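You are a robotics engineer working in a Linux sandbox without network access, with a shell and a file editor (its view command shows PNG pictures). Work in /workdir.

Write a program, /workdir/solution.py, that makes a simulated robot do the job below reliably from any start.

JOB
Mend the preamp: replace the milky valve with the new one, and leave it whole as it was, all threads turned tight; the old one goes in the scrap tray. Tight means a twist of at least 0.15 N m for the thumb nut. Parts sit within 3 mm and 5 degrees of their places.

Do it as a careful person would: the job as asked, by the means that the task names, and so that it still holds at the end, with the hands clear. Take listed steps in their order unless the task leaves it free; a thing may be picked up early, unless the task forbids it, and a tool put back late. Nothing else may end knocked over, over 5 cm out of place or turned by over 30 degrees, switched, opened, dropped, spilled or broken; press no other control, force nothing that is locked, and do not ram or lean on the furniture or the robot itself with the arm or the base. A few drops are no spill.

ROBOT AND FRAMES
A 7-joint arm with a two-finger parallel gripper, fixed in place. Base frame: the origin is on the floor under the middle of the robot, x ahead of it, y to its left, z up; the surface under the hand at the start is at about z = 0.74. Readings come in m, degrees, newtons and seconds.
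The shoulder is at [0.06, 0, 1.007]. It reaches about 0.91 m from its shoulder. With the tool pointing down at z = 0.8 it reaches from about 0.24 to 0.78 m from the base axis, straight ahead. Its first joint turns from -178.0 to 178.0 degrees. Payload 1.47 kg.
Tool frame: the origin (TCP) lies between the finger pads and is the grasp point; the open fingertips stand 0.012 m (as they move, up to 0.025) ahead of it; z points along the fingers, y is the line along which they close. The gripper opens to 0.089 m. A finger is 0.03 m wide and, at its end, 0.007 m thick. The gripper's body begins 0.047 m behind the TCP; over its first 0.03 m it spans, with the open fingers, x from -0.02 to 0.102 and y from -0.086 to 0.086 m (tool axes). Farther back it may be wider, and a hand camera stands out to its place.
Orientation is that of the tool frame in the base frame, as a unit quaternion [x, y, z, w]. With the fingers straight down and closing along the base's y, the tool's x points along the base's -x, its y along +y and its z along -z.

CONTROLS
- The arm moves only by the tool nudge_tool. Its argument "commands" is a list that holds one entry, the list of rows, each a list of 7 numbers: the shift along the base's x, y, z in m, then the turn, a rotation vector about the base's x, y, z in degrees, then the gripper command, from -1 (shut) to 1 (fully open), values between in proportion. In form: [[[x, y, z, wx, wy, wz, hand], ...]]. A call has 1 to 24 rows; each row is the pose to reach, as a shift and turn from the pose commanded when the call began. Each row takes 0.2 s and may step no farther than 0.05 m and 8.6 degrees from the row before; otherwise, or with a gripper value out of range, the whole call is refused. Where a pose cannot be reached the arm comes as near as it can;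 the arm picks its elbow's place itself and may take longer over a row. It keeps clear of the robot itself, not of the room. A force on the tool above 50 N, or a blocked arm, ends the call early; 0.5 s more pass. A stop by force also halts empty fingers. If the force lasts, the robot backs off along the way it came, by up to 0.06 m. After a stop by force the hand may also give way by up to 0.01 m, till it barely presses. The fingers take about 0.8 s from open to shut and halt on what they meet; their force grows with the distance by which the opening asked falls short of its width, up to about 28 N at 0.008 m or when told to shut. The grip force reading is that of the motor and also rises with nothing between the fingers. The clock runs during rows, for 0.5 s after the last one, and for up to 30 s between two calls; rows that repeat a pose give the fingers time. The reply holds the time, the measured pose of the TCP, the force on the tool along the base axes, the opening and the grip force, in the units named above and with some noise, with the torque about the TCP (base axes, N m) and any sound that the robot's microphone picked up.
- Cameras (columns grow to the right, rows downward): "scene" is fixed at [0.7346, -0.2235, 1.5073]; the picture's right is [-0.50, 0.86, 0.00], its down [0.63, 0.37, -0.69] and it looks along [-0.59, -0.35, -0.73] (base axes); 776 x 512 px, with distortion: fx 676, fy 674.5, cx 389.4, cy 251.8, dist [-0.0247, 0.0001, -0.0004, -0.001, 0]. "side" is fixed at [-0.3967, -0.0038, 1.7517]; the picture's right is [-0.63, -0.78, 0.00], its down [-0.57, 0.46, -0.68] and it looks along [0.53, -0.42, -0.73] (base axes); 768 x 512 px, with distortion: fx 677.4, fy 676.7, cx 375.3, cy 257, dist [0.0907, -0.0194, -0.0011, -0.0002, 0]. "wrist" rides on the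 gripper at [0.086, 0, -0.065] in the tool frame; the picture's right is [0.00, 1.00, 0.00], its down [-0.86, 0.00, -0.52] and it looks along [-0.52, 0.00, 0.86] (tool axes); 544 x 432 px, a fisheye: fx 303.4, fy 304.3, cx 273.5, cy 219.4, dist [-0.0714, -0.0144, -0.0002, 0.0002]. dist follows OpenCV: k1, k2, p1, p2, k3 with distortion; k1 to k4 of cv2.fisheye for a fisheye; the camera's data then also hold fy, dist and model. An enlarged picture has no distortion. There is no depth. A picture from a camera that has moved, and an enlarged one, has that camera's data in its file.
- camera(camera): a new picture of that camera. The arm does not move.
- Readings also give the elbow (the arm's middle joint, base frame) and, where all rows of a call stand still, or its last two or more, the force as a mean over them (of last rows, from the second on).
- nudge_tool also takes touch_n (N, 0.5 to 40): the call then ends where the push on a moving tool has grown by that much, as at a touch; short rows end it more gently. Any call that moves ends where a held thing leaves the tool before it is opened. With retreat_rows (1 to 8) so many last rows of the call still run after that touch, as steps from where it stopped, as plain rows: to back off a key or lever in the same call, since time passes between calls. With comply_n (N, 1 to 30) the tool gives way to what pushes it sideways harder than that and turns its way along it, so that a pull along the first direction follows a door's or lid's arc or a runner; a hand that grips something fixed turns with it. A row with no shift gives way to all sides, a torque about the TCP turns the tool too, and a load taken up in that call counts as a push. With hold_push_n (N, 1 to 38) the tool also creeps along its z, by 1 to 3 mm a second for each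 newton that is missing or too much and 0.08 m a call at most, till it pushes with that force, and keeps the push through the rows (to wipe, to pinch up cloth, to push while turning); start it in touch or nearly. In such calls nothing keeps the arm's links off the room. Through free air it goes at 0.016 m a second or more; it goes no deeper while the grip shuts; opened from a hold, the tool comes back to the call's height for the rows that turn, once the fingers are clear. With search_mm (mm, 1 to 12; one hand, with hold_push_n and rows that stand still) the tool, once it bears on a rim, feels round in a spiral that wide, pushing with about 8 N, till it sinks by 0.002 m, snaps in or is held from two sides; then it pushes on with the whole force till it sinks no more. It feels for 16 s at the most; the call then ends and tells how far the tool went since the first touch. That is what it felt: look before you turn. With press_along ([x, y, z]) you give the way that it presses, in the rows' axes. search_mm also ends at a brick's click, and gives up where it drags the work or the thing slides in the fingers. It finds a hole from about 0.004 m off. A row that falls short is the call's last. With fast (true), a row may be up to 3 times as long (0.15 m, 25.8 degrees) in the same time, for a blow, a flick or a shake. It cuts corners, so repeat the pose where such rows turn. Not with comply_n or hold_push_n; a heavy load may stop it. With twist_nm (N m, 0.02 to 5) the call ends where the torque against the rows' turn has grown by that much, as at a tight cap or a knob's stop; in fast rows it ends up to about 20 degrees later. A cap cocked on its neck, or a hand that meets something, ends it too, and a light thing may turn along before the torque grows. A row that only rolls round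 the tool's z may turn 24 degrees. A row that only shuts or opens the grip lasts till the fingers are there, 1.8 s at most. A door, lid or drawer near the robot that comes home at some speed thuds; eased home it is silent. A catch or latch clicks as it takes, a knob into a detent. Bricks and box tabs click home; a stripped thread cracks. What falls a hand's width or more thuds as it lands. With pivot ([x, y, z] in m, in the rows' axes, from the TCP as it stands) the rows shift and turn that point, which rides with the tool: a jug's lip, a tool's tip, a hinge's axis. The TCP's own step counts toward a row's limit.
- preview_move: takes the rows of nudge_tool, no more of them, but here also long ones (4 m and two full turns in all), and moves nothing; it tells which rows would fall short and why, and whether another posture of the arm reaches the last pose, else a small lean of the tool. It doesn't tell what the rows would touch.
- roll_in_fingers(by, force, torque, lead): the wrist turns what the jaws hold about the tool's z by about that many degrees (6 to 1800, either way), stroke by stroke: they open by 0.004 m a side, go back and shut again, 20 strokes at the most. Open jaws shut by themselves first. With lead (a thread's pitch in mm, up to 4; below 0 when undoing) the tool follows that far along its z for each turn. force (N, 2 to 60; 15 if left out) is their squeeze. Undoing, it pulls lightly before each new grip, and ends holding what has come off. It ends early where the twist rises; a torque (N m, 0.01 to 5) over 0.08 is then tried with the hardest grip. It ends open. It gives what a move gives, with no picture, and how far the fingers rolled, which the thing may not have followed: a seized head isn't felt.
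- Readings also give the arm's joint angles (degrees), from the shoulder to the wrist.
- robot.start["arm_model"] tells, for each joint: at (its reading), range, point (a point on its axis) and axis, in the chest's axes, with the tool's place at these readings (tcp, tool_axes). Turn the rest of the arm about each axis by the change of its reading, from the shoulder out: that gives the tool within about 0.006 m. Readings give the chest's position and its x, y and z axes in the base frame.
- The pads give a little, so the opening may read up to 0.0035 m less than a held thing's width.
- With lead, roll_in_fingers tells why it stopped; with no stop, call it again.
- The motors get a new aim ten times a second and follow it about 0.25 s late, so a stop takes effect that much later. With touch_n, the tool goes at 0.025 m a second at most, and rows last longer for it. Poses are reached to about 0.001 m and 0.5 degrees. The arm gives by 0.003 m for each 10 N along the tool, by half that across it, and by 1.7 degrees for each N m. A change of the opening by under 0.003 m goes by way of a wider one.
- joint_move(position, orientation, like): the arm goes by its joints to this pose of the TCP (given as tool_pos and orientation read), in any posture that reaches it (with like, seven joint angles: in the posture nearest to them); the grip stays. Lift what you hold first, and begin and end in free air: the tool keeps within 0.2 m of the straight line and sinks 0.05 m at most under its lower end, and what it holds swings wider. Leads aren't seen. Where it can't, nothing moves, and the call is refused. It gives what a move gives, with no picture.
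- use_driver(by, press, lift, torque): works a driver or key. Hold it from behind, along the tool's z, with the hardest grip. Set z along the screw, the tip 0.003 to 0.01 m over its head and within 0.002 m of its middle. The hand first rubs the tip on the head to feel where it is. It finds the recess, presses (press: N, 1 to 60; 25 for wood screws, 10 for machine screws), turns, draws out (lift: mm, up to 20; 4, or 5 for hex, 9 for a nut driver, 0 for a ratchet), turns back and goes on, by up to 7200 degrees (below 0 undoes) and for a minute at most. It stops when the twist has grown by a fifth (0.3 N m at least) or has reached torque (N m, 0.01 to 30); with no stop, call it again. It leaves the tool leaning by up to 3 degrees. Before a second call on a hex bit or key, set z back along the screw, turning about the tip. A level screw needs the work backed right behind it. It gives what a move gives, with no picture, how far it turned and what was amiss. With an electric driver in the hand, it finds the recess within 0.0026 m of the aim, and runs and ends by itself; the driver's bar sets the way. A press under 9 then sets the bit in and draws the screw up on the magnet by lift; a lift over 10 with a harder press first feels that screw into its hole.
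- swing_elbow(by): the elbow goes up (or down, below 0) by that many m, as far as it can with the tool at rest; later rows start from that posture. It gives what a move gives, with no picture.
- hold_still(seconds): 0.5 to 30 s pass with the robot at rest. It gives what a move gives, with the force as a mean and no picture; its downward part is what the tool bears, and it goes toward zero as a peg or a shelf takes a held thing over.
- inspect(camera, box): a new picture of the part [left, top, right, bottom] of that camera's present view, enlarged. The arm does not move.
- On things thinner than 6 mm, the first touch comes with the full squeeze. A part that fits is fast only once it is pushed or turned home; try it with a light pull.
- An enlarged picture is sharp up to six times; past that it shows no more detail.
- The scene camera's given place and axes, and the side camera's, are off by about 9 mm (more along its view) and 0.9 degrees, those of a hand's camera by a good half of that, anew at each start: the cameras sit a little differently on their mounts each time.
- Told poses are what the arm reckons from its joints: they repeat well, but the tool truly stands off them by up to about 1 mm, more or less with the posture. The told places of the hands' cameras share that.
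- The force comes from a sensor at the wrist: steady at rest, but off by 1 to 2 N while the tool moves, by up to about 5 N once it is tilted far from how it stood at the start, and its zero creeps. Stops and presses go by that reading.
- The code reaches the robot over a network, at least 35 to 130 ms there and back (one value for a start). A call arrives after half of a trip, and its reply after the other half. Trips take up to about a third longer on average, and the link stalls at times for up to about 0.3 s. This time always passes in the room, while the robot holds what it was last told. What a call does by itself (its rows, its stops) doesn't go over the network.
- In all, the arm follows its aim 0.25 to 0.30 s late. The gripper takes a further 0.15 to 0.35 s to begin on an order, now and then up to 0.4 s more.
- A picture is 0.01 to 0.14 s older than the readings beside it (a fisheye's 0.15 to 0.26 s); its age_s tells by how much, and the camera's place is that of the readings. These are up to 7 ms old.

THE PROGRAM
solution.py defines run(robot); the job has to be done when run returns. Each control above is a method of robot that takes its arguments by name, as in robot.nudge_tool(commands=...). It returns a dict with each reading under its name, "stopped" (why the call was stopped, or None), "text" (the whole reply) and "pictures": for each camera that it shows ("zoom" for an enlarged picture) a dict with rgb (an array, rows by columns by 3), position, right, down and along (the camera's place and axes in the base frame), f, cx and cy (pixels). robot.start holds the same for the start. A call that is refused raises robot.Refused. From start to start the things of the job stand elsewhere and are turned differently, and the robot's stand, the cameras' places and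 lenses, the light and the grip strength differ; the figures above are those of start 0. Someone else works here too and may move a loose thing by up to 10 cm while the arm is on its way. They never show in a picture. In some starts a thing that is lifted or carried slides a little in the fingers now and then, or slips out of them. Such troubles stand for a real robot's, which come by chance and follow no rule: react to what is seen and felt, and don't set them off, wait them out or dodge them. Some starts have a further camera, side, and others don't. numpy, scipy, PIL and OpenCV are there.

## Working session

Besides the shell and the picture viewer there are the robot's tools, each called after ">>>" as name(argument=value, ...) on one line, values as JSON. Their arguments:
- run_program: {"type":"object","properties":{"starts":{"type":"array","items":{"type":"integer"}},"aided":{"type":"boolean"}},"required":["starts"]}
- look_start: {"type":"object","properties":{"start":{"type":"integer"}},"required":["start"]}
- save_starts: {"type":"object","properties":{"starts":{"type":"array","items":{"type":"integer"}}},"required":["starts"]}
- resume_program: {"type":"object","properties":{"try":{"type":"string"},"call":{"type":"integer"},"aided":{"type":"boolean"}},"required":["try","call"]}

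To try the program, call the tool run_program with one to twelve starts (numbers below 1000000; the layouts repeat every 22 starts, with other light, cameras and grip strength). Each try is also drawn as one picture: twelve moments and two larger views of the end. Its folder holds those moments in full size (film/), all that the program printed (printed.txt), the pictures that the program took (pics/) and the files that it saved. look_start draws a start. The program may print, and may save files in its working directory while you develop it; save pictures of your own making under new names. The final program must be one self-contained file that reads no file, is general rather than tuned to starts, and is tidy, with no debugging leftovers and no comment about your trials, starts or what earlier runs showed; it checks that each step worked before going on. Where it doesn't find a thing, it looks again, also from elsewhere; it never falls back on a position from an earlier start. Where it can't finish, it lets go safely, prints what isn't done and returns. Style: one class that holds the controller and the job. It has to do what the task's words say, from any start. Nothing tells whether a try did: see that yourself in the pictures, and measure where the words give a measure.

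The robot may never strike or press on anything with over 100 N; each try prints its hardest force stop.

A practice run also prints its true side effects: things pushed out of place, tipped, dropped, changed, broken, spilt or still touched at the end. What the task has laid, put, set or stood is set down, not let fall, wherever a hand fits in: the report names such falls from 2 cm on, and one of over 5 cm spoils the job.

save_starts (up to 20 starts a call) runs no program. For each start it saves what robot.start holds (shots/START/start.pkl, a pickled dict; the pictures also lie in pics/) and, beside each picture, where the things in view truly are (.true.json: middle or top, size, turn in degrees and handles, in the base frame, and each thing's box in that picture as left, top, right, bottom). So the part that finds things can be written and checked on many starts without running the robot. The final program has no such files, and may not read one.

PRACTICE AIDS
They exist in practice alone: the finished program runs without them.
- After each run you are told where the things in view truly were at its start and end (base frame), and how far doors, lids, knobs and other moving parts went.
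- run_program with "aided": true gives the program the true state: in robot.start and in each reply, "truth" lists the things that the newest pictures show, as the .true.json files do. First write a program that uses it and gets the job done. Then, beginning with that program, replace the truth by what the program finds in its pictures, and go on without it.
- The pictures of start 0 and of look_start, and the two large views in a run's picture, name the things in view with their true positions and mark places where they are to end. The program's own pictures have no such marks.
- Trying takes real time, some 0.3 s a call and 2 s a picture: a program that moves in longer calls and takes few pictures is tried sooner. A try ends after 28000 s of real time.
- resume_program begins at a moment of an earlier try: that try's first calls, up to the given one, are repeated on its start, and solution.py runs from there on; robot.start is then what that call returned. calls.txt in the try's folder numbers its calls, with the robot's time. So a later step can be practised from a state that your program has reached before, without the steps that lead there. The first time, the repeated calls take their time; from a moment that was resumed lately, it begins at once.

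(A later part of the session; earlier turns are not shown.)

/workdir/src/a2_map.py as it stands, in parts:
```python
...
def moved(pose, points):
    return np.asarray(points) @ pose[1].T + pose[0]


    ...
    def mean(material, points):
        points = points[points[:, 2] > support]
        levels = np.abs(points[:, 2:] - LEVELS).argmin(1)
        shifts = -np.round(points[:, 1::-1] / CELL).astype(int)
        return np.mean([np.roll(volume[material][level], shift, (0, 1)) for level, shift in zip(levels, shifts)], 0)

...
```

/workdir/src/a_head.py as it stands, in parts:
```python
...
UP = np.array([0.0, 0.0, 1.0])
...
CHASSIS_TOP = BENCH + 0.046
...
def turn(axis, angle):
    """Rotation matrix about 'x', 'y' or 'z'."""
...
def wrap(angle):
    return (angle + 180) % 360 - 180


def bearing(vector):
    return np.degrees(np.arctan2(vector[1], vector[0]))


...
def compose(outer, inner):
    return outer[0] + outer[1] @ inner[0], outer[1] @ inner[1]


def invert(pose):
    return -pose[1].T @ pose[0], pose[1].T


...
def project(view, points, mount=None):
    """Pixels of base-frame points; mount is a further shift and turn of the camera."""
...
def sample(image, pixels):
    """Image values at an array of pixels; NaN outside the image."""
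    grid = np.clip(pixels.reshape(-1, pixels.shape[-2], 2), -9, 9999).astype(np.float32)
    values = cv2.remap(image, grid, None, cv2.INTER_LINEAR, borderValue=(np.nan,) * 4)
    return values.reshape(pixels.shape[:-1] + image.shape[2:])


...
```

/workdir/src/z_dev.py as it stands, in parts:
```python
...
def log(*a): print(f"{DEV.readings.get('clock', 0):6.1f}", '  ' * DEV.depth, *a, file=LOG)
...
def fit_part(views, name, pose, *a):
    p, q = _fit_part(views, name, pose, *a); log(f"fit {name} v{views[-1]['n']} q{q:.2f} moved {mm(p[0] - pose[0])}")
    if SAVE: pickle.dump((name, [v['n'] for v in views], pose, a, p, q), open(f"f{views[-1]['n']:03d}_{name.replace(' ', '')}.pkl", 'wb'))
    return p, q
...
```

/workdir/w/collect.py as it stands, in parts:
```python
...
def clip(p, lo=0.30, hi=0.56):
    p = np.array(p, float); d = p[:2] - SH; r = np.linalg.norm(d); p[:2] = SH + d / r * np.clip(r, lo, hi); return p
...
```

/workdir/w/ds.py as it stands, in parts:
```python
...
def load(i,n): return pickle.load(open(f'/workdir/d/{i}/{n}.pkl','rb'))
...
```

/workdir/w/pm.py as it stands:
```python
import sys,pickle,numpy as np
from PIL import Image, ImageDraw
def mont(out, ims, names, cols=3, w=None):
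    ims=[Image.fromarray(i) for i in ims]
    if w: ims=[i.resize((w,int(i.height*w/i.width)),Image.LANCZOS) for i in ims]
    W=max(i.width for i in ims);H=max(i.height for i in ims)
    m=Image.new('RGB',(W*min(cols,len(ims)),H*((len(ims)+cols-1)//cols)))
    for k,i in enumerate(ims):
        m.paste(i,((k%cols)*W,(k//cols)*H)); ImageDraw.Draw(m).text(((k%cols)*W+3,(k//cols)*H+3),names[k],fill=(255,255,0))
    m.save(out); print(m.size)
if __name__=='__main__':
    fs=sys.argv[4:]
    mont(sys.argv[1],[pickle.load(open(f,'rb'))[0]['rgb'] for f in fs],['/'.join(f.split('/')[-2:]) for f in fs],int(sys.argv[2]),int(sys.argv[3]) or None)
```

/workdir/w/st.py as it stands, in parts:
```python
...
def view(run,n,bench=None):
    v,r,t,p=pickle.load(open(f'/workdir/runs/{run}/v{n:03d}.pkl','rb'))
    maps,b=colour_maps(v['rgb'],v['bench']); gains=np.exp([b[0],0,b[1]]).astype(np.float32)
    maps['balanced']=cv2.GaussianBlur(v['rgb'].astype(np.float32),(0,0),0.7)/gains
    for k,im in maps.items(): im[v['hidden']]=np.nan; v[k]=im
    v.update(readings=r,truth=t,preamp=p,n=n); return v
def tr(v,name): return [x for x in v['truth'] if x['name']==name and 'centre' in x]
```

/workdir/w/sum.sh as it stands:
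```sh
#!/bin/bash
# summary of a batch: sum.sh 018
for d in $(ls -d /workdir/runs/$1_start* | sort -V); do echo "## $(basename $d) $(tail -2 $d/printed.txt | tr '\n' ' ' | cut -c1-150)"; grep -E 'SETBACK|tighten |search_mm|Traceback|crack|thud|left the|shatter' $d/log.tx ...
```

```bash
cd /workdir; w/sum.sh 018
```

```text
## 018_start1 The preamp is mended. clock 874.3 real 1276 looks 84 
 575.2  SETBACK ('the guard does not go over the studs') ['refit_guard', ] call 357 view 61
 762.8  tighten 0.330 grip 28.6 [0.0, 0.14, 0.2, 0.22, 0.33]
 867.9  tighten 0.300 grip 27.7 [0.01, 0.03, 0.12, 0.16, 0.17, 0.22, 0.31]
## 018_start2 Not done: fit the new valve; refit the guard; refit and tighten the left nut; refit and tighten the right nut. clock 922.5 real 1221 looks 122 
 484.3  SETBACK ('the stripe of the new valve is not over the mark') ['fit_new_valve'] call 308 view 50
 631.1  SETBACK ('the stripe of the new valve is not over the mark') ['fit_new_valve'] call 413 view 74
 775.8  SETBACK ('the stripe of the new valve is not over the mark') ['fit_new_valve'] call 517 view 98
 919.1  SETBACK ('the stripe of the new valve is not over the mark') ['fit_new_valve'] call 621 view 122
## 018_start4 The preamp is mended. clock 629.4 real 919 looks 48 
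 521.8  tighten 0.255 grip 27.7 [0.0, 0.26]
 623.0  tighten 0.255 grip 27.7 [0.0, 0.1, 0.13, 0.15, 0.19, 0.24, 0.26]
## 018_start6 Not done: fit the new valve; refit the guard; refit and tighten the left nut; refit and tighten the right nut. clock 382.7 real 543 looks 31 
 357.0  SETBACK ('the arm fell short') ['fit_new_valve', 'fetch_new_valve', 'park', 'set_down', 'travel', 'follow', ] call 212 view 31
 361.8  SETBACK ('the arm fell short') ['recover', 'stand_clear', 'move', 'follow', ] call 216 view 31
 366.1  SETBACK ('the arm fell short') ['recover', 'stand_clear', 'move', 'follow', ] call 220 view 31
 373.6  SETBACK ('the arm fell short') ['recover', 'stand_clear', 'move', 'follow', ] call 224 view 31
 378.1  SETBACK ('the arm fell short') ['stand_clear', 'move', 'follow', ] call 228 view 31
 382.7  SETBACK ('the arm fell short') ['stand_clear', 'move', 'follow', ] call 232 view 31
## 018_start9 The preamp is mended. clock 679.6 real 976 looks 53 
 572.0  tighten 0.210 grip 27.7 [0.0, 0.07, 0.11, 0.16, 0.18, 0.1, 0.05, -0.01, 0.19, 0.17, 0.09, -0.01, 0.2, 0.15, 0.07]
 673.4  tighten 0.260 grip 28.0 [0.0, 0.17, 0.26]
## 018_start10 The preamp is mended. clock 671.2 real 1014 looks 55 
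 562.3  tighten 0.240 grip 28.2 [0.01, 0.04, 0.16, 0.17, 0.19, 0.25]
 665.3  tighten 0.240 grip 28.1 [-0.01, 0.05, 0.03, 0.06, 0.08, 0.1, 0.14, 0.16, 0.17, 0.24]
## 018_start11 Not done: fit the new valve; refit the guard; refit and tighten the left nut; refit and tighten the right nut. clock 497.7 real 707 looks 51 
 408.6  ! 245 {} z 0.986 F [0.5, 0.8, 0.0] heard: thud | stopped in row 20: the held thing left the tool; the commanded pose is now the measured one
 413.4  SETBACK ('the new valve slipped out of the fingers') ['fit_new_valve', 'insert_new_valve', 'travel', 'follow', 'nudge', 'nudge'] call 245 view 38
 472.7  SETBACK ('there is no room to put the new valve down') ['fit_new_valve', 'fetch_new_valve', 'park', 'free_place', 'choose_place', 'choose_place', ] call 284 view 51
 479.2  SETBACK ('there is no room to put the new valve down') ['recover', 'stand_clear', 'park', 'free_place', 'choose_place', 'choose_place', ] call 288 view 51
 485.5  SETBACK ('there is no room to put the new valve down') ['recover', 'stand_clear', 'park', 'free_place', 'choose_place', 'choose_place', ] call 292 view 51
 491.5  SETBACK ('there is no room to put the new valve down') ['stand_clear', 'park', 'free_place', 'choose_place', 'choose_place', ] call 296 view 51
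 495.9  ! 300 {} z 1.0917 F [0.1, 0.7, -0.1] heard: thud
 497.7  SETBACK ('the new valve slipped out of the fingers') ['stand_clear', 'move', 'follow', 'nudge', 'nudge'] call 300 view 51
## 018_start17 Not done: put the milky valve in the scrap tray; fit the new valve; refit the guard; refit and tighten the left nut; refit and tighten the right nut. 
 341.6  SETBACK ('the old valve is not where it was thought to be') ['scrap_old_valve', 'locate', 'locate', ] call 197 view 27
 386.7  SETBACK ('the old valve is not where it was thought to be') ['scrap_old_valve', 'examine', 'locate', 'locate', ] call 228 view 39
 437.2  SETBACK ('the old valve is not where it was thought to be') ['scrap_old_valve', 'examine', 'locate', 'locate', ] call 262 view 51
 478.8  SETBACK ('the tray is not where it was thought to be') ['scrap_old_valve', 'see_tray', 'locate', 'locate', ] call 288 view 61
## 018_start18 Not done: put the milky valve in the scrap tray; fit the new valve; refit the guard; refit and tighten the left nut; refit and tighten the right nut. 
 332.6  SETBACK ('the old valve is not where it was thought to be') ['scrap_old_valve', 'locate', 'locate', ] call 197 view 27
 382.8  SETBACK ('the old valve is not where it was thought to be') ['scrap_old_valve', 'examine', 'locate', 'locate', ] call 231 view 39
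 443.1  SETBACK ('the old valve is not where it was thought to be') ['scrap_old_valve', 'examine', 'locate', 'locate', ] call 273 view 55
 490.1  SETBACK ('the old valve is not where it was thought to be') ['scrap_old_valve', 'examine', 'locate', 'locate', ] call 305 view 67
## 018_start21 The preamp is mended. clock 644.5 real 934 looks 48 
 523.4  tighten 0.265 grip 25.6 [0.01, 0.11, 0.2, 0.18, 0.22, 0.24, 0.27]
 638.6  tighten 0.240 grip 25.8 [0.0, 0.15, 0.19, 0.19, 0.15, 0.1, 0.01, 0.23, 0.23, 0.16, 0.17, 0.11, 0.0, 0.24]
```

```bash
cd /workdir; L(){ sed -n "/$2/,\$p" runs/$1/log.txt | grep -v twist | cut -c1-${4:-170} | head -$3; }; L 018_start2 '== fit_new_valve' 44; echo; L 018_start6 '== fit_new_valve' 14 330; for s in 1 4 9 10 21; do echo $s; grep stripe runs/018_start$s/log.txt | grep -v None | cut -c1-120; done
```

```text
 340.7  == fit_new_valve call 197
 348.1  fit new valve v29 q0.95 moved (-4.6,0.3,1.3)
 348.1  located new valve at (67.1,-191.5,783.8) lean 0.0 err (-1.1,0.2,1.8) tilt 0 yaw -177
 348.1  stripe v29 None
 351.7  fit new valve v30 q0.94 moved (0.0,-0.5,0.5)
 351.7  located new valve at (67.4,-191.1,784.3) lean 0.0 err (-1.1,-0.3,2.3) tilt 0 yaw -177
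 351.7  stripe v30 turn 176 at (67.4,-191.1,784.3) lean 0.0 err (-1.1,-0.3,2.3) tilt 0 yaw -1
 351.7  grasp new valve h -56 lean 0 room 88 arm [  0.31  46.46 -21.17]
 355.3  fit new valve v31 q0.97 moved (1.1,-0.2,0.1)
 355.3  located new valve at (66.8,-190.2,784.3) lean 0.0 err (-0.1,-0.6,2.3) tilt 0 yaw -1
 356.4  fit new valve v32 q0.94 moved (0.2,0.0,0.1)
 356.4  located new valve at (66.6,-190.1,784.4) lean 0.0 err (0.2,-0.5,2.4) tilt 0 yaw -1
 367.8  fit_preamp v33 q1.00 stray 0.6
 367.8  fit socket v34 q1.00 moved (0.4,-0.8,0.0)
 367.8  fit held valve v35 q0.91 moved (-0.4,-1.4,-1.1)
 367.8  in hand new valve change (-1.4,-0.2,1.1) at (25.6,-0.3,887.0) lean 1.0 err (0.3,0.2,1.0) tilt 1 yaw -7
 367.8  stripe v35 None
 370.9  ! 221 {'touch_n': 10} z 0.8566 F [-0.9, 0.1, 0.2] heard: snap | stopped in row 17: the force on the tool changed by as much as was asked; the commanded pose now l
 374.8  lower gap 1.0 push 0.2
 384.2  stripe v36 turn 5 at (26.0,0.0,828.5) lean 0.0 err (-0.7,-0.3,0.5) tilt 0 yaw -3
 384.2  grasp new valve h 38 lean 0 room 9 arm [   0.51   66.25 -115.37]
 387.6  fit_preamp v37 q0.50 stray 0.0
 393.9  ! 237 {} z 0.8629 F [-0.5, 0.4, -1.0] heard: pop
 398.0  draw_up True 15.1 [-5.53, -0.91, -1.02, -0.8]
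 401.5  fit_preamp v38 q1.00 stray 0.3
 401.5  fit socket v39 q1.00 moved (0.3,-0.8,0.0)
 401.5  fit held valve v40 q0.81 moved (-0.0,-1.5,-0.7)
 401.5  in hand new valve change (-1.5,0.1,0.7) at (26.2,0.0,887.6) lean 1.1 err (0.1,-1.4,-0.4) tilt 0 yaw -8
 401.5  stripe v40 None
 404.4  ! 248 {'touch_n': 10} z 0.8559 F [-0.7, 0.6, -1.1] heard: snap | stopped in row 17: the force on the tool changed by as much as was asked; the commanded pose now 
 408.3  lower gap -0.8 push -1.1
 417.8  stripe v41 turn 8 at (26.0,0.0,828.5) lean 0.0 err (-0.7,-0.3,0.5) tilt 0 yaw -0
 417.8  grasp new valve h 38 lean 0 room 9 arm [   0.51   66.25 -115.37]
 421.2  fit_preamp v42 q1.00 stray 0.3
 426.5  ! 263 {} z 0.8596 F [0.8, 0.4, -0.2] heard: pop
 432.0  draw_up True 16.0 [-2.38, -1.69, -1.25, -1.0]
 435.5  fit_preamp v43 q1.00 stray 0.4
 435.5  fit socket v44 q1.00 moved (0.3,-0.7,0.0)
 435.5  fit held valve v45 q0.89 moved (-0.0,-1.0,-0.6)
 435.5  in hand new valve change (-0.9,0.1,0.6) at (27.2,1.3,888.1) lean 0.3 err (0.4,-1.1,-0.9) tilt 0 yaw -8
 435.5  stripe v45 None
 438.4  ! 275 {'touch_n': 10} z 0.8553 F [-0.4, 0.0, -0.3] heard: snap | stopped in row 16: the force on the tool changed by as much as was asked; the commanded pose now 
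 442.2  lower gap -0.6 push -0.3
 452.0  stripe v46 turn 7 at (26.0,0.0,828.5) lean 0.0 err (-0.7,-0.3,0.5) tilt 0 yaw -1

 329.3  == fit_new_valve call 196
 337.6  fit new valve v29 q0.53 moved (2.1,-8.7,-0.0)
 337.6  fit new valve v29 q0.93 moved (5.1,11.1,1.7)
 337.6  located new valve at (234.8,-196.1,756.2) lean 91.5 err (-1.0,2.1,1.2) tilt 92 yaw -179
 337.6  grasp new valve h -58 lean 50 room 59 arm [   0.28   46.4  -142.78]
 345.6  fit new valve v30 q0.86 moved (-1.2,-0.9,-0.3)
 345.6  fit new valve v30 q0.46 moved (1.4,2.0,-0.1)
 345.6  located new valve at (236.4,-196.3,755.9) lean 91.5 err (-2.3,1.1,0.9) tilt 92 yaw -179
 346.7  fit new valve v31 q0.88 moved (-0.2,0.7,-0.3)
 346.7  fit new valve v31 q0.45 moved (0.5,-2.8,-0.1)
 346.7  located new valve at (235.9,-197.0,755.6) lean 91.5 err (-2.5,2.0,0.6) tilt 92 yaw -179
 352.3  place new valve (-260.0,-240.0,740.0) h -103 room 52 arm [  0.6  100.1   44.91]
 354.1  ! 212 {} z 0.9057 F [0.5, -0.2, -0.1] out of reach, approached as far as the arm can: row 11 (row 11: joint 6, 7 at its end (1 is at the shoulder); short by 0.028 m and 5.0 degrees)
 357.0  SETBACK RuntimeError('the arm fell short') ['fit_new_valve', 'fetch_new_valve', 'park', 'set_down', 'travel', 'follow', 'require'] call 212 view 31
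1
 436.5  stripe v41 turn -104 at (259.8,-199.8,783.7) lean 0.0 err (1.0,0.3,1.7) tilt 0 yaw -1
 453.1  stripe v46 turn -3 at (25.6,-0.2,887.0) lean 0.7 err (0.8,-0.1,-0.0) tilt 1 yaw -4
 478.1  stripe v47 turn 5 at (26.0,0.0,828.5) lean 0.0 err (0.6,0.4,0.5) tilt 0 yaw 1
 496.4  stripe v51 turn 10 at (26.7,0.0,888.2) lean 0.3 err (0.1,-0.1,0.2) tilt 0 yaw 6
 514.3  stripe v52 turn -5 at (26.0,0.0,828.5) lean 0.0 err (0.6,0.4,0.5) tilt 0 yaw 0
 532.7  stripe v56 turn -3 at (25.8,-0.1,888.7) lean 0.3 err (-0.3,0.6,0.7) tilt 0 yaw 2
 549.1  stripe v57 turn -2 at (26.0,0.0,828.5) lean 0.0 err (0.6,0.4,0.5) tilt 0 yaw 1
4
 357.0  stripe v29 turn 49 at (-157.2,-130.5,783.7) lean 0.0 err (0.8,-0.9,1.7) tilt 0 yaw 1
 374.4  stripe v34 turn -4 at (25.0,0.6,887.7) lean 1.0 err (-0.4,0.6,0.7) tilt 1 yaw -3
 398.9  stripe v35 turn 2 at (26.0,0.0,828.5) lean 0.0 err (0.0,-0.4,0.5) tilt 0 yaw -2
9
 343.8  stripe v29 turn 31 at (158.0,-2.1,783.6) lean 0.0 err (-0.3,-0.5,1.6) tilt 0 yaw -0
 366.9  stripe v34 turn 1 at (24.5,-0.2,889.5) lean 1.3 err (-0.3,0.3,1.5) tilt 0 yaw 1
 392.6  stripe v35 turn -4 at (26.0,0.0,828.5) lean 0.0 err (-0.1,0.4,0.5) tilt 0 yaw -3
 410.8  stripe v39 turn -8 at (25.3,0.1,887.3) lean 0.6 err (-0.5,1.0,-0.7) tilt 0 yaw -7
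 428.0  stripe v40 turn -3 at (26.0,0.0,828.5) lean 0.0 err (-0.1,0.4,0.5) tilt 0 yaw -3
10
 360.9  stripe v31 turn -52 at (35.4,178.8,784.4) lean 0.0 err (0.4,0.8,2.4) tilt 0 yaw -1
 395.8  stripe v36 turn 1 at (239.3,-157.9,783.5) lean 0.0 err (0.2,0.7,1.5) tilt 0 yaw -0
 412.4  stripe v41 turn -3 at (25.7,-0.1,887.7) lean 0.0 err (0.8,0.2,0.7) tilt 0 yaw -3
 436.5  stripe v42 turn 3 at (26.0,0.0,828.5) lean 0.0 err (0.7,-0.1,0.5) tilt 0 yaw -0
21
 355.0  stripe v29 turn -66 at (-2.2,-117.5,783.3) lean 0.0 err (-0.2,0.3,1.3) tilt 0 yaw -1
 370.0  stripe v34 turn -2 at (25.9,-0.1,888.4) lean 0.3 err (-0.0,0.4,1.4) tilt 0 yaw -2
 395.5  stripe v35 turn 3 at (26.0,0.0,828.5) lean 0.0 err (-0.0,-0.7,0.5) tilt 0 yaw -0
```

```bash
cd /workdir; python w/pm.py /tmp/a.png 4 420 runs/018_start2/v0{35,36,40,41}.pkl runs/018_start9/v0{34,35,39,40}.pkl runs/018_start1/v0{51,52}.pkl runs/018_start4/v0{34,35}.pkl
```

```text
(1680, 1260)
```

View /tmp/a.png

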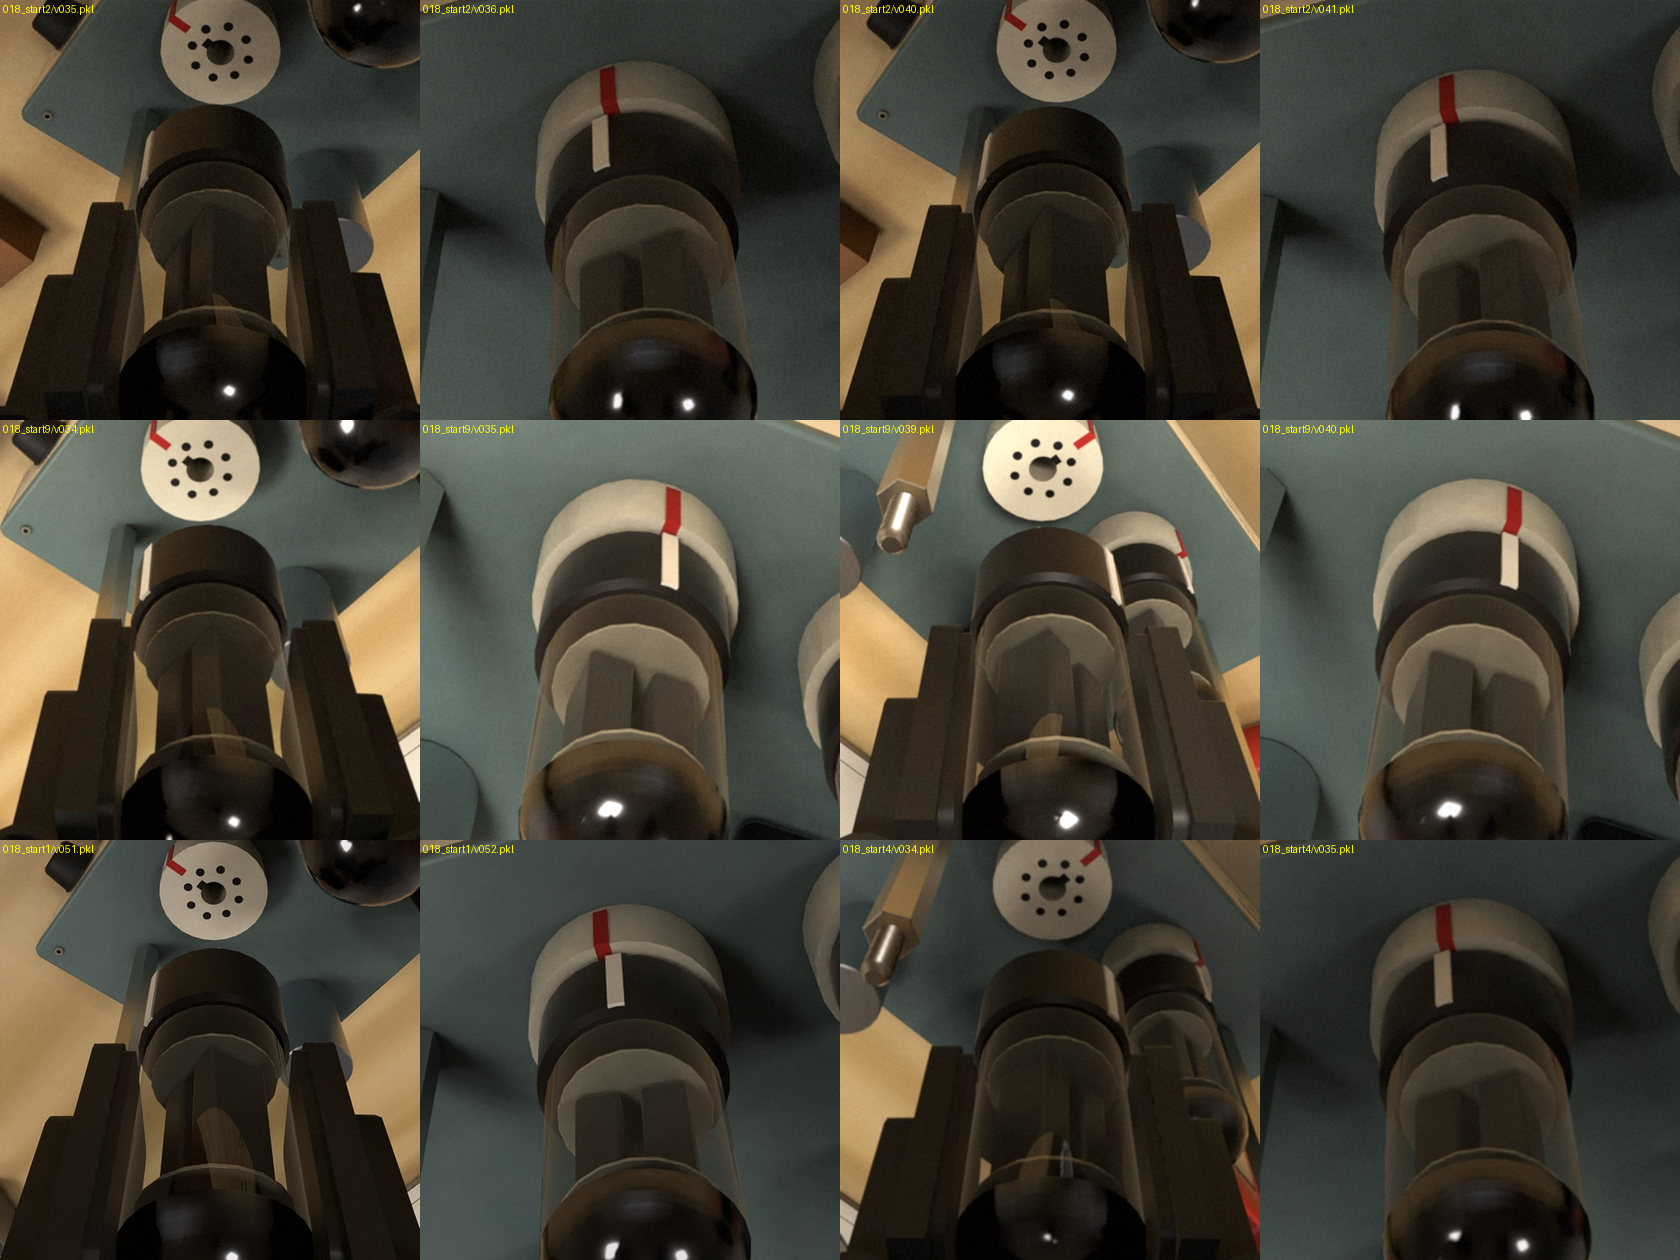

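```bash
cd /workdir; cat > /tmp/s.py <<'E'
import sys,glob,re; sys.path.insert(0,'/workdir/w')
from st import *
def unwrap(view,pose,key,radius,heights,angles):
    out=np.stack([np.cos(np.radians(angles)),np.sin(np.radians(angles)),0*angles],1)
    pts=moved(pose,out*radius+np.asarray(heights)[:,None,None]*UP)
    return np.median(sample(view[key],project(view,pts)),0)
def centre(profile,angles):
    p=np.nan_to_num(profile-np.nanmedian(profile)); w=np.clip(p/p.max()-.4,0,.3); return (w*angles).sum()/w.sum(), (p>p.max()/2).sum()*(angles[1]-angles[0]), p.max()
A=np.arange(-40,40,.5)
for run in sorted(glob.glob('runs/018_*')+['runs/014_start0']):
    run=run[5:]; log=open(f'runs/{run}/log.txt').read()
    for n in re.findall(r'stripe v(\d+) turn -?\d+ at \(-?26.0,0.0,828.5\)',log)[:4]:
        v=view(run,int(n)); P=v['preamp']; seat=compose(P,(np.array([.026,0,CHASSIS_TOP]),turn('z',-90)))
        t=wrap(tr(v,'new valve')[0]['yaw']-tr(v,'valve')[0]['yaw'])
        v['lum']=v['balanced'].mean(2); v['rd']=v['balanced'][...,0]-v['balanced'][...,1]
        s=centre(unwrap(v,seat,'lum',.0159,np.linspace(.017,.028,6),A),A); m=centre(unwrap(v,seat,'rd',.0183,np.linspace(.003,.011,5),A),A)
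        print(run,n,'true',t,'est',round(s[0]-m[0]*18.3/15.9,1),np.round(s,1),np.round(m,1))
    for f in sorted(glob.glob(f'runs/{run}/f*_heldvalve.pkl'))[1:5]:
        name,ns,pose,a,p,q=pickle.load(open(f,'rb')); v=view(run,ns[0])
        if not tr(v,'new valve') or tr(v,'new valve')[0]['centre'][2]<.87: continue
        t=tr(v,'new valve')[0]['yaw']-90; o=[]
        for sp in (a[1],(0.002,0.001,0.002,0.3,3,0)):
            p,q=fit_part([v],name,pose,a[0],sp,a[2]); face=bearing(moved(invert(p),v['position'])); v['lum']=v['balanced'].mean(2)
            sg=-np.sign(face); B=face+sg*np.arange(20,80,.5)
            pr=unwrap(v,p,'lum',.0159,np.linspace(.017,.028,6),B); base=np.median(pr[:30]); k=np.argmax(pr>(base+pr.max())/2)
            est=B[k]+sg*4.5; o.append((round(wrap(bearing(p[1][:,0])+est-t),1),round(q,2),int(base),int(pr.max()), round((a[0][1].T@(p[0]-pose[0]))[1]*1e3,1)))
        print('   hand',ns,'rel',round(wrap(t-bearing(p[1][:,0]))-face),o)
E
python /tmp/s.py 2>&1 | sed 's/np.float64//g'
```

```text
014_start0 45 true 2.0 est 2.2 [ -0.4  10.  111.4] [-2.2  8.  62. ]
   hand [35] rel -40 [((-1.3), (0.86), 28, 147, (0.3)), ((-1.0), (0.87), 28, 147, (0.2))]
018_start1 47 true 4.0 est 5.3 [  5.5  10.5 105.7] [ 0.2  8.5 58.8]
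018_start1 52 true -5.0 est -4.7 [ -5.3  10.  106.6] [-0.5  8.5 61.7]
018_start1 57 true -3.0 est -2.0 [ -2.2  10.  114.5] [-0.2  8.5 64.8]
   hand [46] rel -46 [((-1.5), (0.84), 28, 149, (0.5)), ((-1.1), (0.81), 28, 149, (0.5))]
   hand [51] rel 56 [((3.7), (0.86), 26, 145, (-0.1)), ((3.1), (0.83), 26, 145, (-0.2))]
018_start10 42 true 3.0 est 4.1 [ 2.7 10.  96.2] [-1.2  8.5 57.7]
   hand [41] rel -50 [((-1.3), (0.72), 34, 134, (-0.0)), ((-1.3), (0.72), 34, 134, (-0.0))]
018_start2 36 true 8.0 est 8.0 [ 5.1 10.  98. ] [-2.5  8.5 55.8]
018_start2 41 true 8.0 est 8.6 [  7.8  10.  100.1] [-0.7  8.  55.3]
018_start2 46 true 8.0 est 8.7 [  7.4  10.5 110.3] [-1.1  8.5 60.1]
018_start2 60 true 8.0 est 8.7 [  6.5  10.5 113.5] [-1.9  8.5 61.6]
   hand [35] rel 60 [((4.3), (0.91), 30, 126, (-0.2)), ((3.6), (0.91), 30, 126, (-0.2))]
   hand [40] rel 61 [((5.8), (0.81), 29, 122, (0.1)), ((6.4), (0.81), 30, 122, (0.1))]
   hand [45] rel 61 [((6.2), (0.89), 28, 117, (0.1)), ((6.2), (0.9), 28, 117, (0.1))]
   hand [50] rel 61 [((6.2), (0.9), 27, 110, (0.1)), ((6.2), (0.89), 27, 110, (0.0))]
018_start21 35 true 3.0 est 3.8 [  2.7  10.  120.4] [-0.9  8.5 69.1]
   hand [34] rel -53 [((0.1), (0.88), 36, 172, (0.1)), ((0.2), (0.85), 36, 172, (0.1))]
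018_start4 35 true 4.0 est 4.0 [ 1.6 10.5 87.8] [-2.1  8.  50.5]
   hand [34] rel -49 [((-0.8), (0.7), 31, 111, (-0.2)), ((-0.9), (0.73), 31, 111, (-0.2))]
018_start9 35 true -1.0 est -1.8 [ -4.2  11.  185.7] [ -2.1   8.5 107.8]
018_start9 40 true 0.0 est -1.2 [ -3.3  11.  169.8] [-1.8  8.5 96.8]
   hand [34] rel 49 [((1.2), (0.83), 40, 215, (0.9)), ((1.8), (0.86), 40, 215, (0.8))]
   hand [39] rel -56 [((-2.6), (0.8), 50, 234, (0.6)), ((-0.6), (0.83), 50, 234, (0.7))]
```

```bash
cd /workdir; cat > /tmp/s2.py <<'E'
exec(open('/tmp/s.py').read().split('A=np')[0])
D=[]
for run in sorted(glob.glob('runs/018_*')+['runs/014_start0']):
    run=run[5:]
    for f in sorted(glob.glob(f'runs/{run}/f*_heldvalve.pkl'))[1:4]:
        name,ns,pose,a,p,q=pickle.load(open(f,'rb')); v=view(run,ns[0])
        if not tr(v,'new valve') or tr(v,'new valve')[0]['centre'][2]<.87: continue
        v['lum']=v['balanced'].mean(2); D.append((v,fit_part([v],name,pose,a[0],(0.002,0.001,0.002,0.3,3,0),a[2])[0],tr(v,'new valve')[0]['yaw']-90))
for R in (.0159,.0162,.0165,.0168):
    o=[]
    for v,p,t in D:
        face=bearing(moved(invert(p),v['position'])); sg=-np.sign(face); B=face+sg*np.arange(20,80,.5)
        pr=unwrap(v,p,'lum',R,np.linspace(.017,.028,6),B); base=np.median(pr[:30]); k=np.argmax(pr>(base+pr.max())/2); k2=k+np.argmax(pr[k:]<(base+pr.max())/2)
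        o.append((abs(wrap(t-bearing(p[1][:,0]))-face),sg*wrap(bearing(p[1][:,0])+B[k]-t),sg*wrap(bearing(p[1][:,0])+B[k2]-t)))
    o=np.array(sorted(o)); print(R,o.T.round(1),o.std(0).round(1),o[:,1:].mean(1).std().round(1))
E
python /tmp/s2.py
```

```text
0.0159 [[40.5 46.4 49.1 49.2 50.2 52.7 55.9 60.4 60.6 61.3]
 [-3.5 -3.4 -3.6 -2.7 -3.2 -4.7 -3.9 -0.9  1.9  1.7]
 [ 7.5 10.1 10.4 10.3 10.3  9.3 13.6 -0.9  1.9  1.7]] [6.5 2.2 4.5] 1.5
0.0162 [[40.5 46.4 49.1 49.2 50.2 52.7 55.9 60.4 60.6 61.3]
 [-4.5 -4.4 -5.1 -3.7 -4.7 -6.2 -5.9 -3.4 -1.6 -0.8]
 [ 6.   7.6  7.9  7.8  7.3  6.8  9.1 -3.4 -1.6 -0.8]] [6.5 1.6 4.4] 1.6
0.0165 [[40.5 46.4 49.1 49.2 50.2 52.7 55.9 60.4 60.6 61.3]
 [-5.5 -5.9 -6.1 -5.2 -6.2 -7.7 -7.4 -5.4 -3.6 -3.8]
 [ 4.5  5.6  5.9  5.3  5.3  4.3  5.6  9.1 -3.6 14.7]] [6.5 1.3 4.3] 2.3
0.0168 [[40.5 46.4 49.1 49.2 50.2 52.7 55.9 60.4 60.6 61.3]
 [-6.5 -6.9 -7.1 -6.7 -7.7 -8.7 -8.9 -7.4 -6.1 -5.8]
 [ 3.   3.6  3.9  3.3  2.8  1.8  2.6  4.6  7.9  6.7]] [6.5 1.  1.8] 1.3
```

```bash
cd /workdir; L(){ sed -n "/$2/,\$p" runs/$1/log.txt | grep -v twist | cut -c1-${4:-170} | head -$3; }; L 018_start17 '== scrap_old' 16; L 018_start18 '== scrap_old' 16; for s in 1 2 4 6 9 10 11 21; do grep -A6 'place old valve' runs/018_start$s/log.txt | grep -E 'in hand|lower gap' | cut -c1-130; done;  python w/pm.py /tmp/a.png 4 420 runs/018_start17/v0{24,25,26,27}.pkl runs/018_start18/v0{24,25,26,27}.pkl
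```

```text
 300.4  == scrap_old_valve call 164
 303.5  fit tray v22 q0.73 moved (-7.6,-2.7,0.6)
 303.5  located tray at (-164.7,32.5,754.6) lean 0.0 err (-2.8,0.5,0.6) tilt 0 yaw -0
 303.5  grasp old valve h 178 lean 10 room 18 arm [ 0.56 67.81 69.06]
 307.4  fit_preamp v23 q1.00 stray 0.5
 313.7  ! 175 {} z 0.8644 F [-0.6, 3.0, -0.8] heard: pop
 317.9  draw_up True 15.7 [-7.32, -0.98, -0.23, -0.4]
 317.9  place old valve (-164.7,32.5,744.6) h -137 room 9 arm [ 0.5  51.55 42.  ]
 323.4  fit tray v24 q0.83 moved (1.7,-0.5,-0.3)
 323.4  located tray at (-165.6,34.0,754.3) lean 0.0 err (-1.2,0.0,0.3) tilt 0 yaw -0
 325.5  fit held valve v25 q1.00 moved (-0.4,-0.2,1.8)
 325.5  in hand old valve change (0.5,0.4,-1.8) at (-165.9,34.0,824.5) lean 0.4 err (0.0,0.3,2.5) tilt 0 yaw 0
 328.0  ! 187 {'touch_n': 3} z 0.8133 F [-0.2, -0.3, 0.6] stopped in row 7: the force on the tool changed by as much as was asked; the commanded pose now lies on the row'
 330.0  ! 188 {'touch_n': 3} z 0.8133 F [-0.3, -0.1, 0.6] stopped in row 3: the force on the tool changed by as much as was asked; the commanded pose now lies on the row'
 331.2  lower gap 1.8 push 0.6
 341.6  fit tray v26 q0.62 moved (3.0,0.7,0.3)
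 292.3  == scrap_old_valve call 163
 295.7  fit tray v22 q0.48 moved (-3.9,-5.0,0.8)
 295.7  located tray at (-197.6,-47.2,754.8) lean 0.0 err (-2.8,1.3,0.8) tilt 0 yaw 0
 295.7  grasp old valve h 178 lean 10 room 18 arm [ 0.55 71.33 97.25]
 300.2  fit_preamp v23 q1.00 stray 0.5
 306.9  ! 175 {} z 0.8633 F [-0.3, 0.7, -0.5] heard: pop
 311.0  draw_up True 15.8 [-8.23, -0.48, -0.84, -0.65]
 311.0  place old valve (-197.6,-47.2,744.8) h -167 room 31 arm [  0.54  66.94 105.12]
 316.0  fit tray v24 q0.64 moved (0.2,-2.4,-0.6)
 316.0  located tray at (-196.1,-45.4,754.2) lean 0.0 err (-2.6,-1.1,0.2) tilt 0 yaw -0
 318.0  fit held valve v25 q1.00 moved (-1.4,-0.5,2.5)
 318.0  in hand old valve change (1.6,0.9,-2.3) at (-194.9,-45.8,824.7) lean 0.8 err (-0.7,0.3,2.7) tilt 0 yaw 0
 320.4  ! 187 {'touch_n': 3} z 0.8132 F [-0.1, 0.1, 0.0] stopped in row 6: the force on the tool changed by as much as was asked; the commanded pose now lies on the row's
 322.2  ! 188 {'touch_n': 3} z 0.8132 F [0.0, 0.1, 0.1] stopped in row 3: the force on the tool changed by as much as was asked; the commanded pose now lies on the row's 
 323.3  lower gap 2.4 push 0.1
 332.6  fit tray v26 q0.60 moved (-1.9,-4.9,-0.4)
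 325.1  in hand old valve change (1.5,-0.8,-1.2) at (-190.1,22.2,822.1) lean 1.2 err (1.1,0.5,1.1) tilt 0 yaw 0
 326.2  in hand old valve change (-0.6,0.6,0.1) at (-190.0,-40.9,821.5) lean 0.6 err (0.2,0.4,-0.5) tilt 0 yaw -0
 331.0  lower gap -0.5 push 0.1
 334.9  in hand old valve change (0.2,0.8,2.0) at (-184.4,119.0,818.7) lean 0.7 err (0.3,-0.1,4.7) tilt 0 yaw -2
 315.2  in hand old valve change (-0.1,0.4,-0.8) at (-174.9,19.1,823.3) lean 0.2 err (-0.0,1.2,0.3) tilt 0 yaw 0
 320.0  lower gap 0.2 push 0.6
 319.2  in hand old valve change (0.4,0.4,-0.2) at (-204.5,58.6,821.3) lean 0.6 err (-0.4,-0.0,1.3) tilt 0 yaw 1
 328.7  in hand old valve change (0.3,0.5,-0.1) at (-212.9,40.4,820.8) lean 0.5 err (0.2,0.2,0.8) tilt 0 yaw -0
 333.7  lower gap 0.6 push -0.2
 322.8  in hand old valve change (0.8,0.2,-1.7) at (-171.4,-64.0,822.8) lean 0.6 err (0.0,-0.4,1.8) tilt 0 yaw -0
 331.5  in hand old valve change (1.8,0.4,-1.6) at (-174.5,-13.0,823.7) lean 1.3 err (-0.4,-0.7,1.7) tilt 0 yaw 0
(1680, 840)
```

View /tmp/a.png

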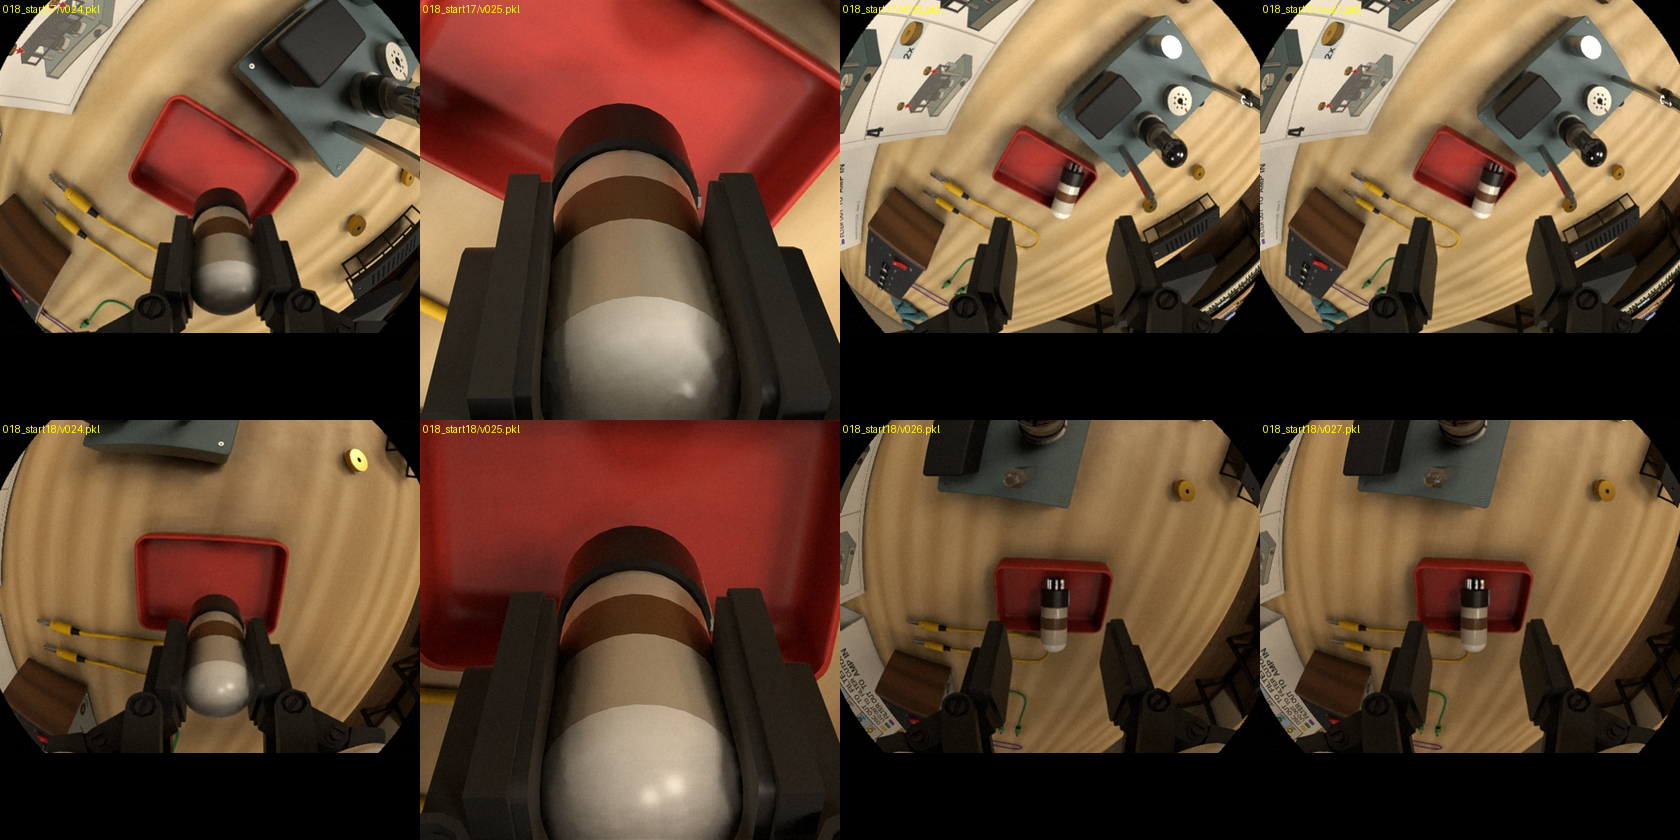

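```bash
cd /workdir; L(){ sed -n "/$2/,\$p" runs/$1/log.txt | grep -v twist | grep -v chart| cut -c1-${4:-150} | head -$3; }; L 018_start1 '== refit_guard' 26; echo; L 018_start11 '== fit_new_valve' 42 | grep -v 'fit new'
```

```text
 549.1  == refit_guard call 339
 551.6  fit_preamp v58 q1.00 stray 1.5
 551.6  grasp guard h 15 lean 0 room 78 arm [  0.39  47.97 -59.34]
 556.3  fit guard v59 q1.00 moved (0.6,0.0,-0.1)
 556.3  located guard at (-180.4,-239.5,764.4) lean 0.0 err (0.2,0.7,0.4) tilt 0 yaw -0
 557.4  fit guard v60 q0.99 moved (-0.4,0.0,-0.8)
 557.4  located guard at (-180.1,-239.8,763.7) lean 0.0 err (-0.2,0.7,-0.3) tilt 0 yaw 0
 567.9  fit guard v61 q0.78 moved (-0.5,0.5,0.5)
 567.9  in hand guard change (0.0,-0.8,-0.5) at (0.7,-0.4,940.0) lean 0.4 err (0.3,0.6,0.0) tilt 0 yaw 0
 572.0  ! 356 {'touch_n': 5} z 0.9004 F [-0.5, -0.1, 0.0] stopped in row 5: the force on the tool changed by as much as was asked; the commanded pose 
 573.6  ! 357 {'touch_n': 5} z 0.8999 F [-0.4, -0.2, -0.1] stopped in row 4: the force on the tool changed by as much as was asked; the commanded pose
 575.2  lower gap 12.1 push -0.1
 575.2  SETBACK RuntimeError('the guard does not go over the studs') ['refit_guard', 'require'] call 357 view 61
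 575.2  == recover call 357
 579.4  draw_up True 14.9 [-1.26, -1.44, -1.24]
 581.0  place guard (220.0,-200.0,789.0) h -30 room 72 arm [  0.3   42.21 -69.81]
 585.5  fit guard v62 q0.88 moved (-0.5,-0.2,0.4)
 585.5  in hand guard change (-0.5,0.1,-0.4) at (220.4,-200.4,800.3) lean 0.1 err (0.4,0.6,0.3) tilt 0 yaw -0
 588.1  ! 367 {'touch_n': 3} z 0.7926 F [-0.1, -0.4, 0.0] stopped in row 8: the force on the tool changed by as much as was asked; the commanded pose 
 590.3  lower gap 0.3 push 0.0
 625.8  fit_preamp v71 q0.73 stray 1.7
 625.8  preamp at (0.0,0.0,859.5) lean 0.0 err (298.0,14.8,95.5) tilt 0 yaw 31 mount (-0.9,-1.7,16.3)
 625.8  == refit_guard call 392
 632.2  fit_preamp v72 q1.00 stray 0.7
 632.2  grasp guard h 150 lean 0 room 72 arm [  0.3   42.87 109.81]
 636.7  fit guard v73 q1.00 moved (-6.2,4.4,-0.1)

 337.7  == fit_new_valve call 196
 348.4  located new valve at (242.8,9.1,783.0) lean 0.0 err (0.5,0.3,1.0) tilt 0 yaw 22
 348.4  stripe v29 turn -22 at (242.8,9.1,783.0) lean 0.0 err (0.5,0.3,1.0) tilt 0 yaw -0
 348.4  grasp new valve h 30 lean 10 room 27 arm [   0.55   57.56 -130.12]
 359.0  located new valve at (244.8,8.2,782.5) lean 0.0 err (-1.5,-0.4,0.5) tilt 0 yaw -0
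 360.1  located new valve at (243.8,8.7,782.2) lean 0.0 err (-0.5,-0.2,0.2) tilt 0 yaw -0
 365.5  place new valve (300.0,-180.0,740.0) h 0 room 64 arm [   0.41   47.01 -107.06]
 370.6  fit held valve v32 q0.97 moved (1.6,1.2,2.9)
 370.6  in hand new valve change (1.5,0.3,-3.2) at (298.0,-179.4,820.5) lean 1.9 err (0.3,0.7,2.5) tilt 0 yaw 0
 373.3  ! 220 {'touch_n': 3} z 0.8088 F [0.2, 0.6, 0.2] stopped in row 6: the force on the tool changed by as much as was asked; the commanded pose no
 375.1  ! 221 {'touch_n': 3} z 0.8088 F [0.2, 0.9, 0.6] stopped in row 3: the force on the tool changed by as much as was asked; the commanded pose no
 376.3  lower gap 2.6 push 0.6
 389.3  located new valve at (301.4,-180.0,783.7) lean 0.0 err (0.5,-0.3,1.7) tilt 0 yaw 1
 389.3  stripe v34 None
 393.2  located new valve at (301.3,-180.1,783.8) lean 0.0 err (0.5,-0.2,1.8) tilt 0 yaw 1
 393.2  stripe v35 None
 396.5  located new valve at (301.2,-180.1,783.9) lean 0.0 err (0.6,-0.0,1.9) tilt 0 yaw 1
 396.5  stripe v36 turn -2 at (301.2,-180.1,783.9) lean 0.0 err (0.6,-0.0,1.9) tilt 0 yaw -1
 396.5  grasp new valve h 78 lean 0 room 104 arm [  0.43  53.2  162.21]
 400.1  located new valve at (301.3,-180.2,783.6) lean 0.0 err (0.4,-0.1,1.6) tilt 0 yaw -1
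 401.2  located new valve at (301.4,-180.6,783.4) lean 0.0 err (0.0,0.1,1.4) tilt 0 yaw -1
 408.6  ! 245 {} z 0.986 F [0.5, 0.8, 0.0] heard: thud | stopped in row 20: the held thing left the tool; the commanded pose is now the measured one
 413.4  SETBACK RuntimeError('the new valve slipped out of the fingers') ['fit_new_valve', 'insert_new_valve', 'travel', 'follow', 'nudge', 'nudge'] c
 413.4  == recover call 245
 446.5  fit_preamp v47 q0.61 stray 1.0
 446.5  preamp at (0.0,0.0,859.5) lean 0.0 err (155.0,-210.7,95.5) tilt 0 yaw -0 mount (0.9,4.3,2.1)
 446.5  == fit_new_valve call 268
 459.4  located new valve at (184.6,107.2,754.8) lean 91.5 err (1.1,2.0,-1.2) tilt 92 yaw 1
 459.4  grasp new valve h -174 lean 40 room 8 arm [ 0.63 76.1  97.77]
 466.2  located new valve at (184.6,108.0,754.8) lean 91.5 err (1.6,1.4,-1.2) tilt 92 yaw 1
```

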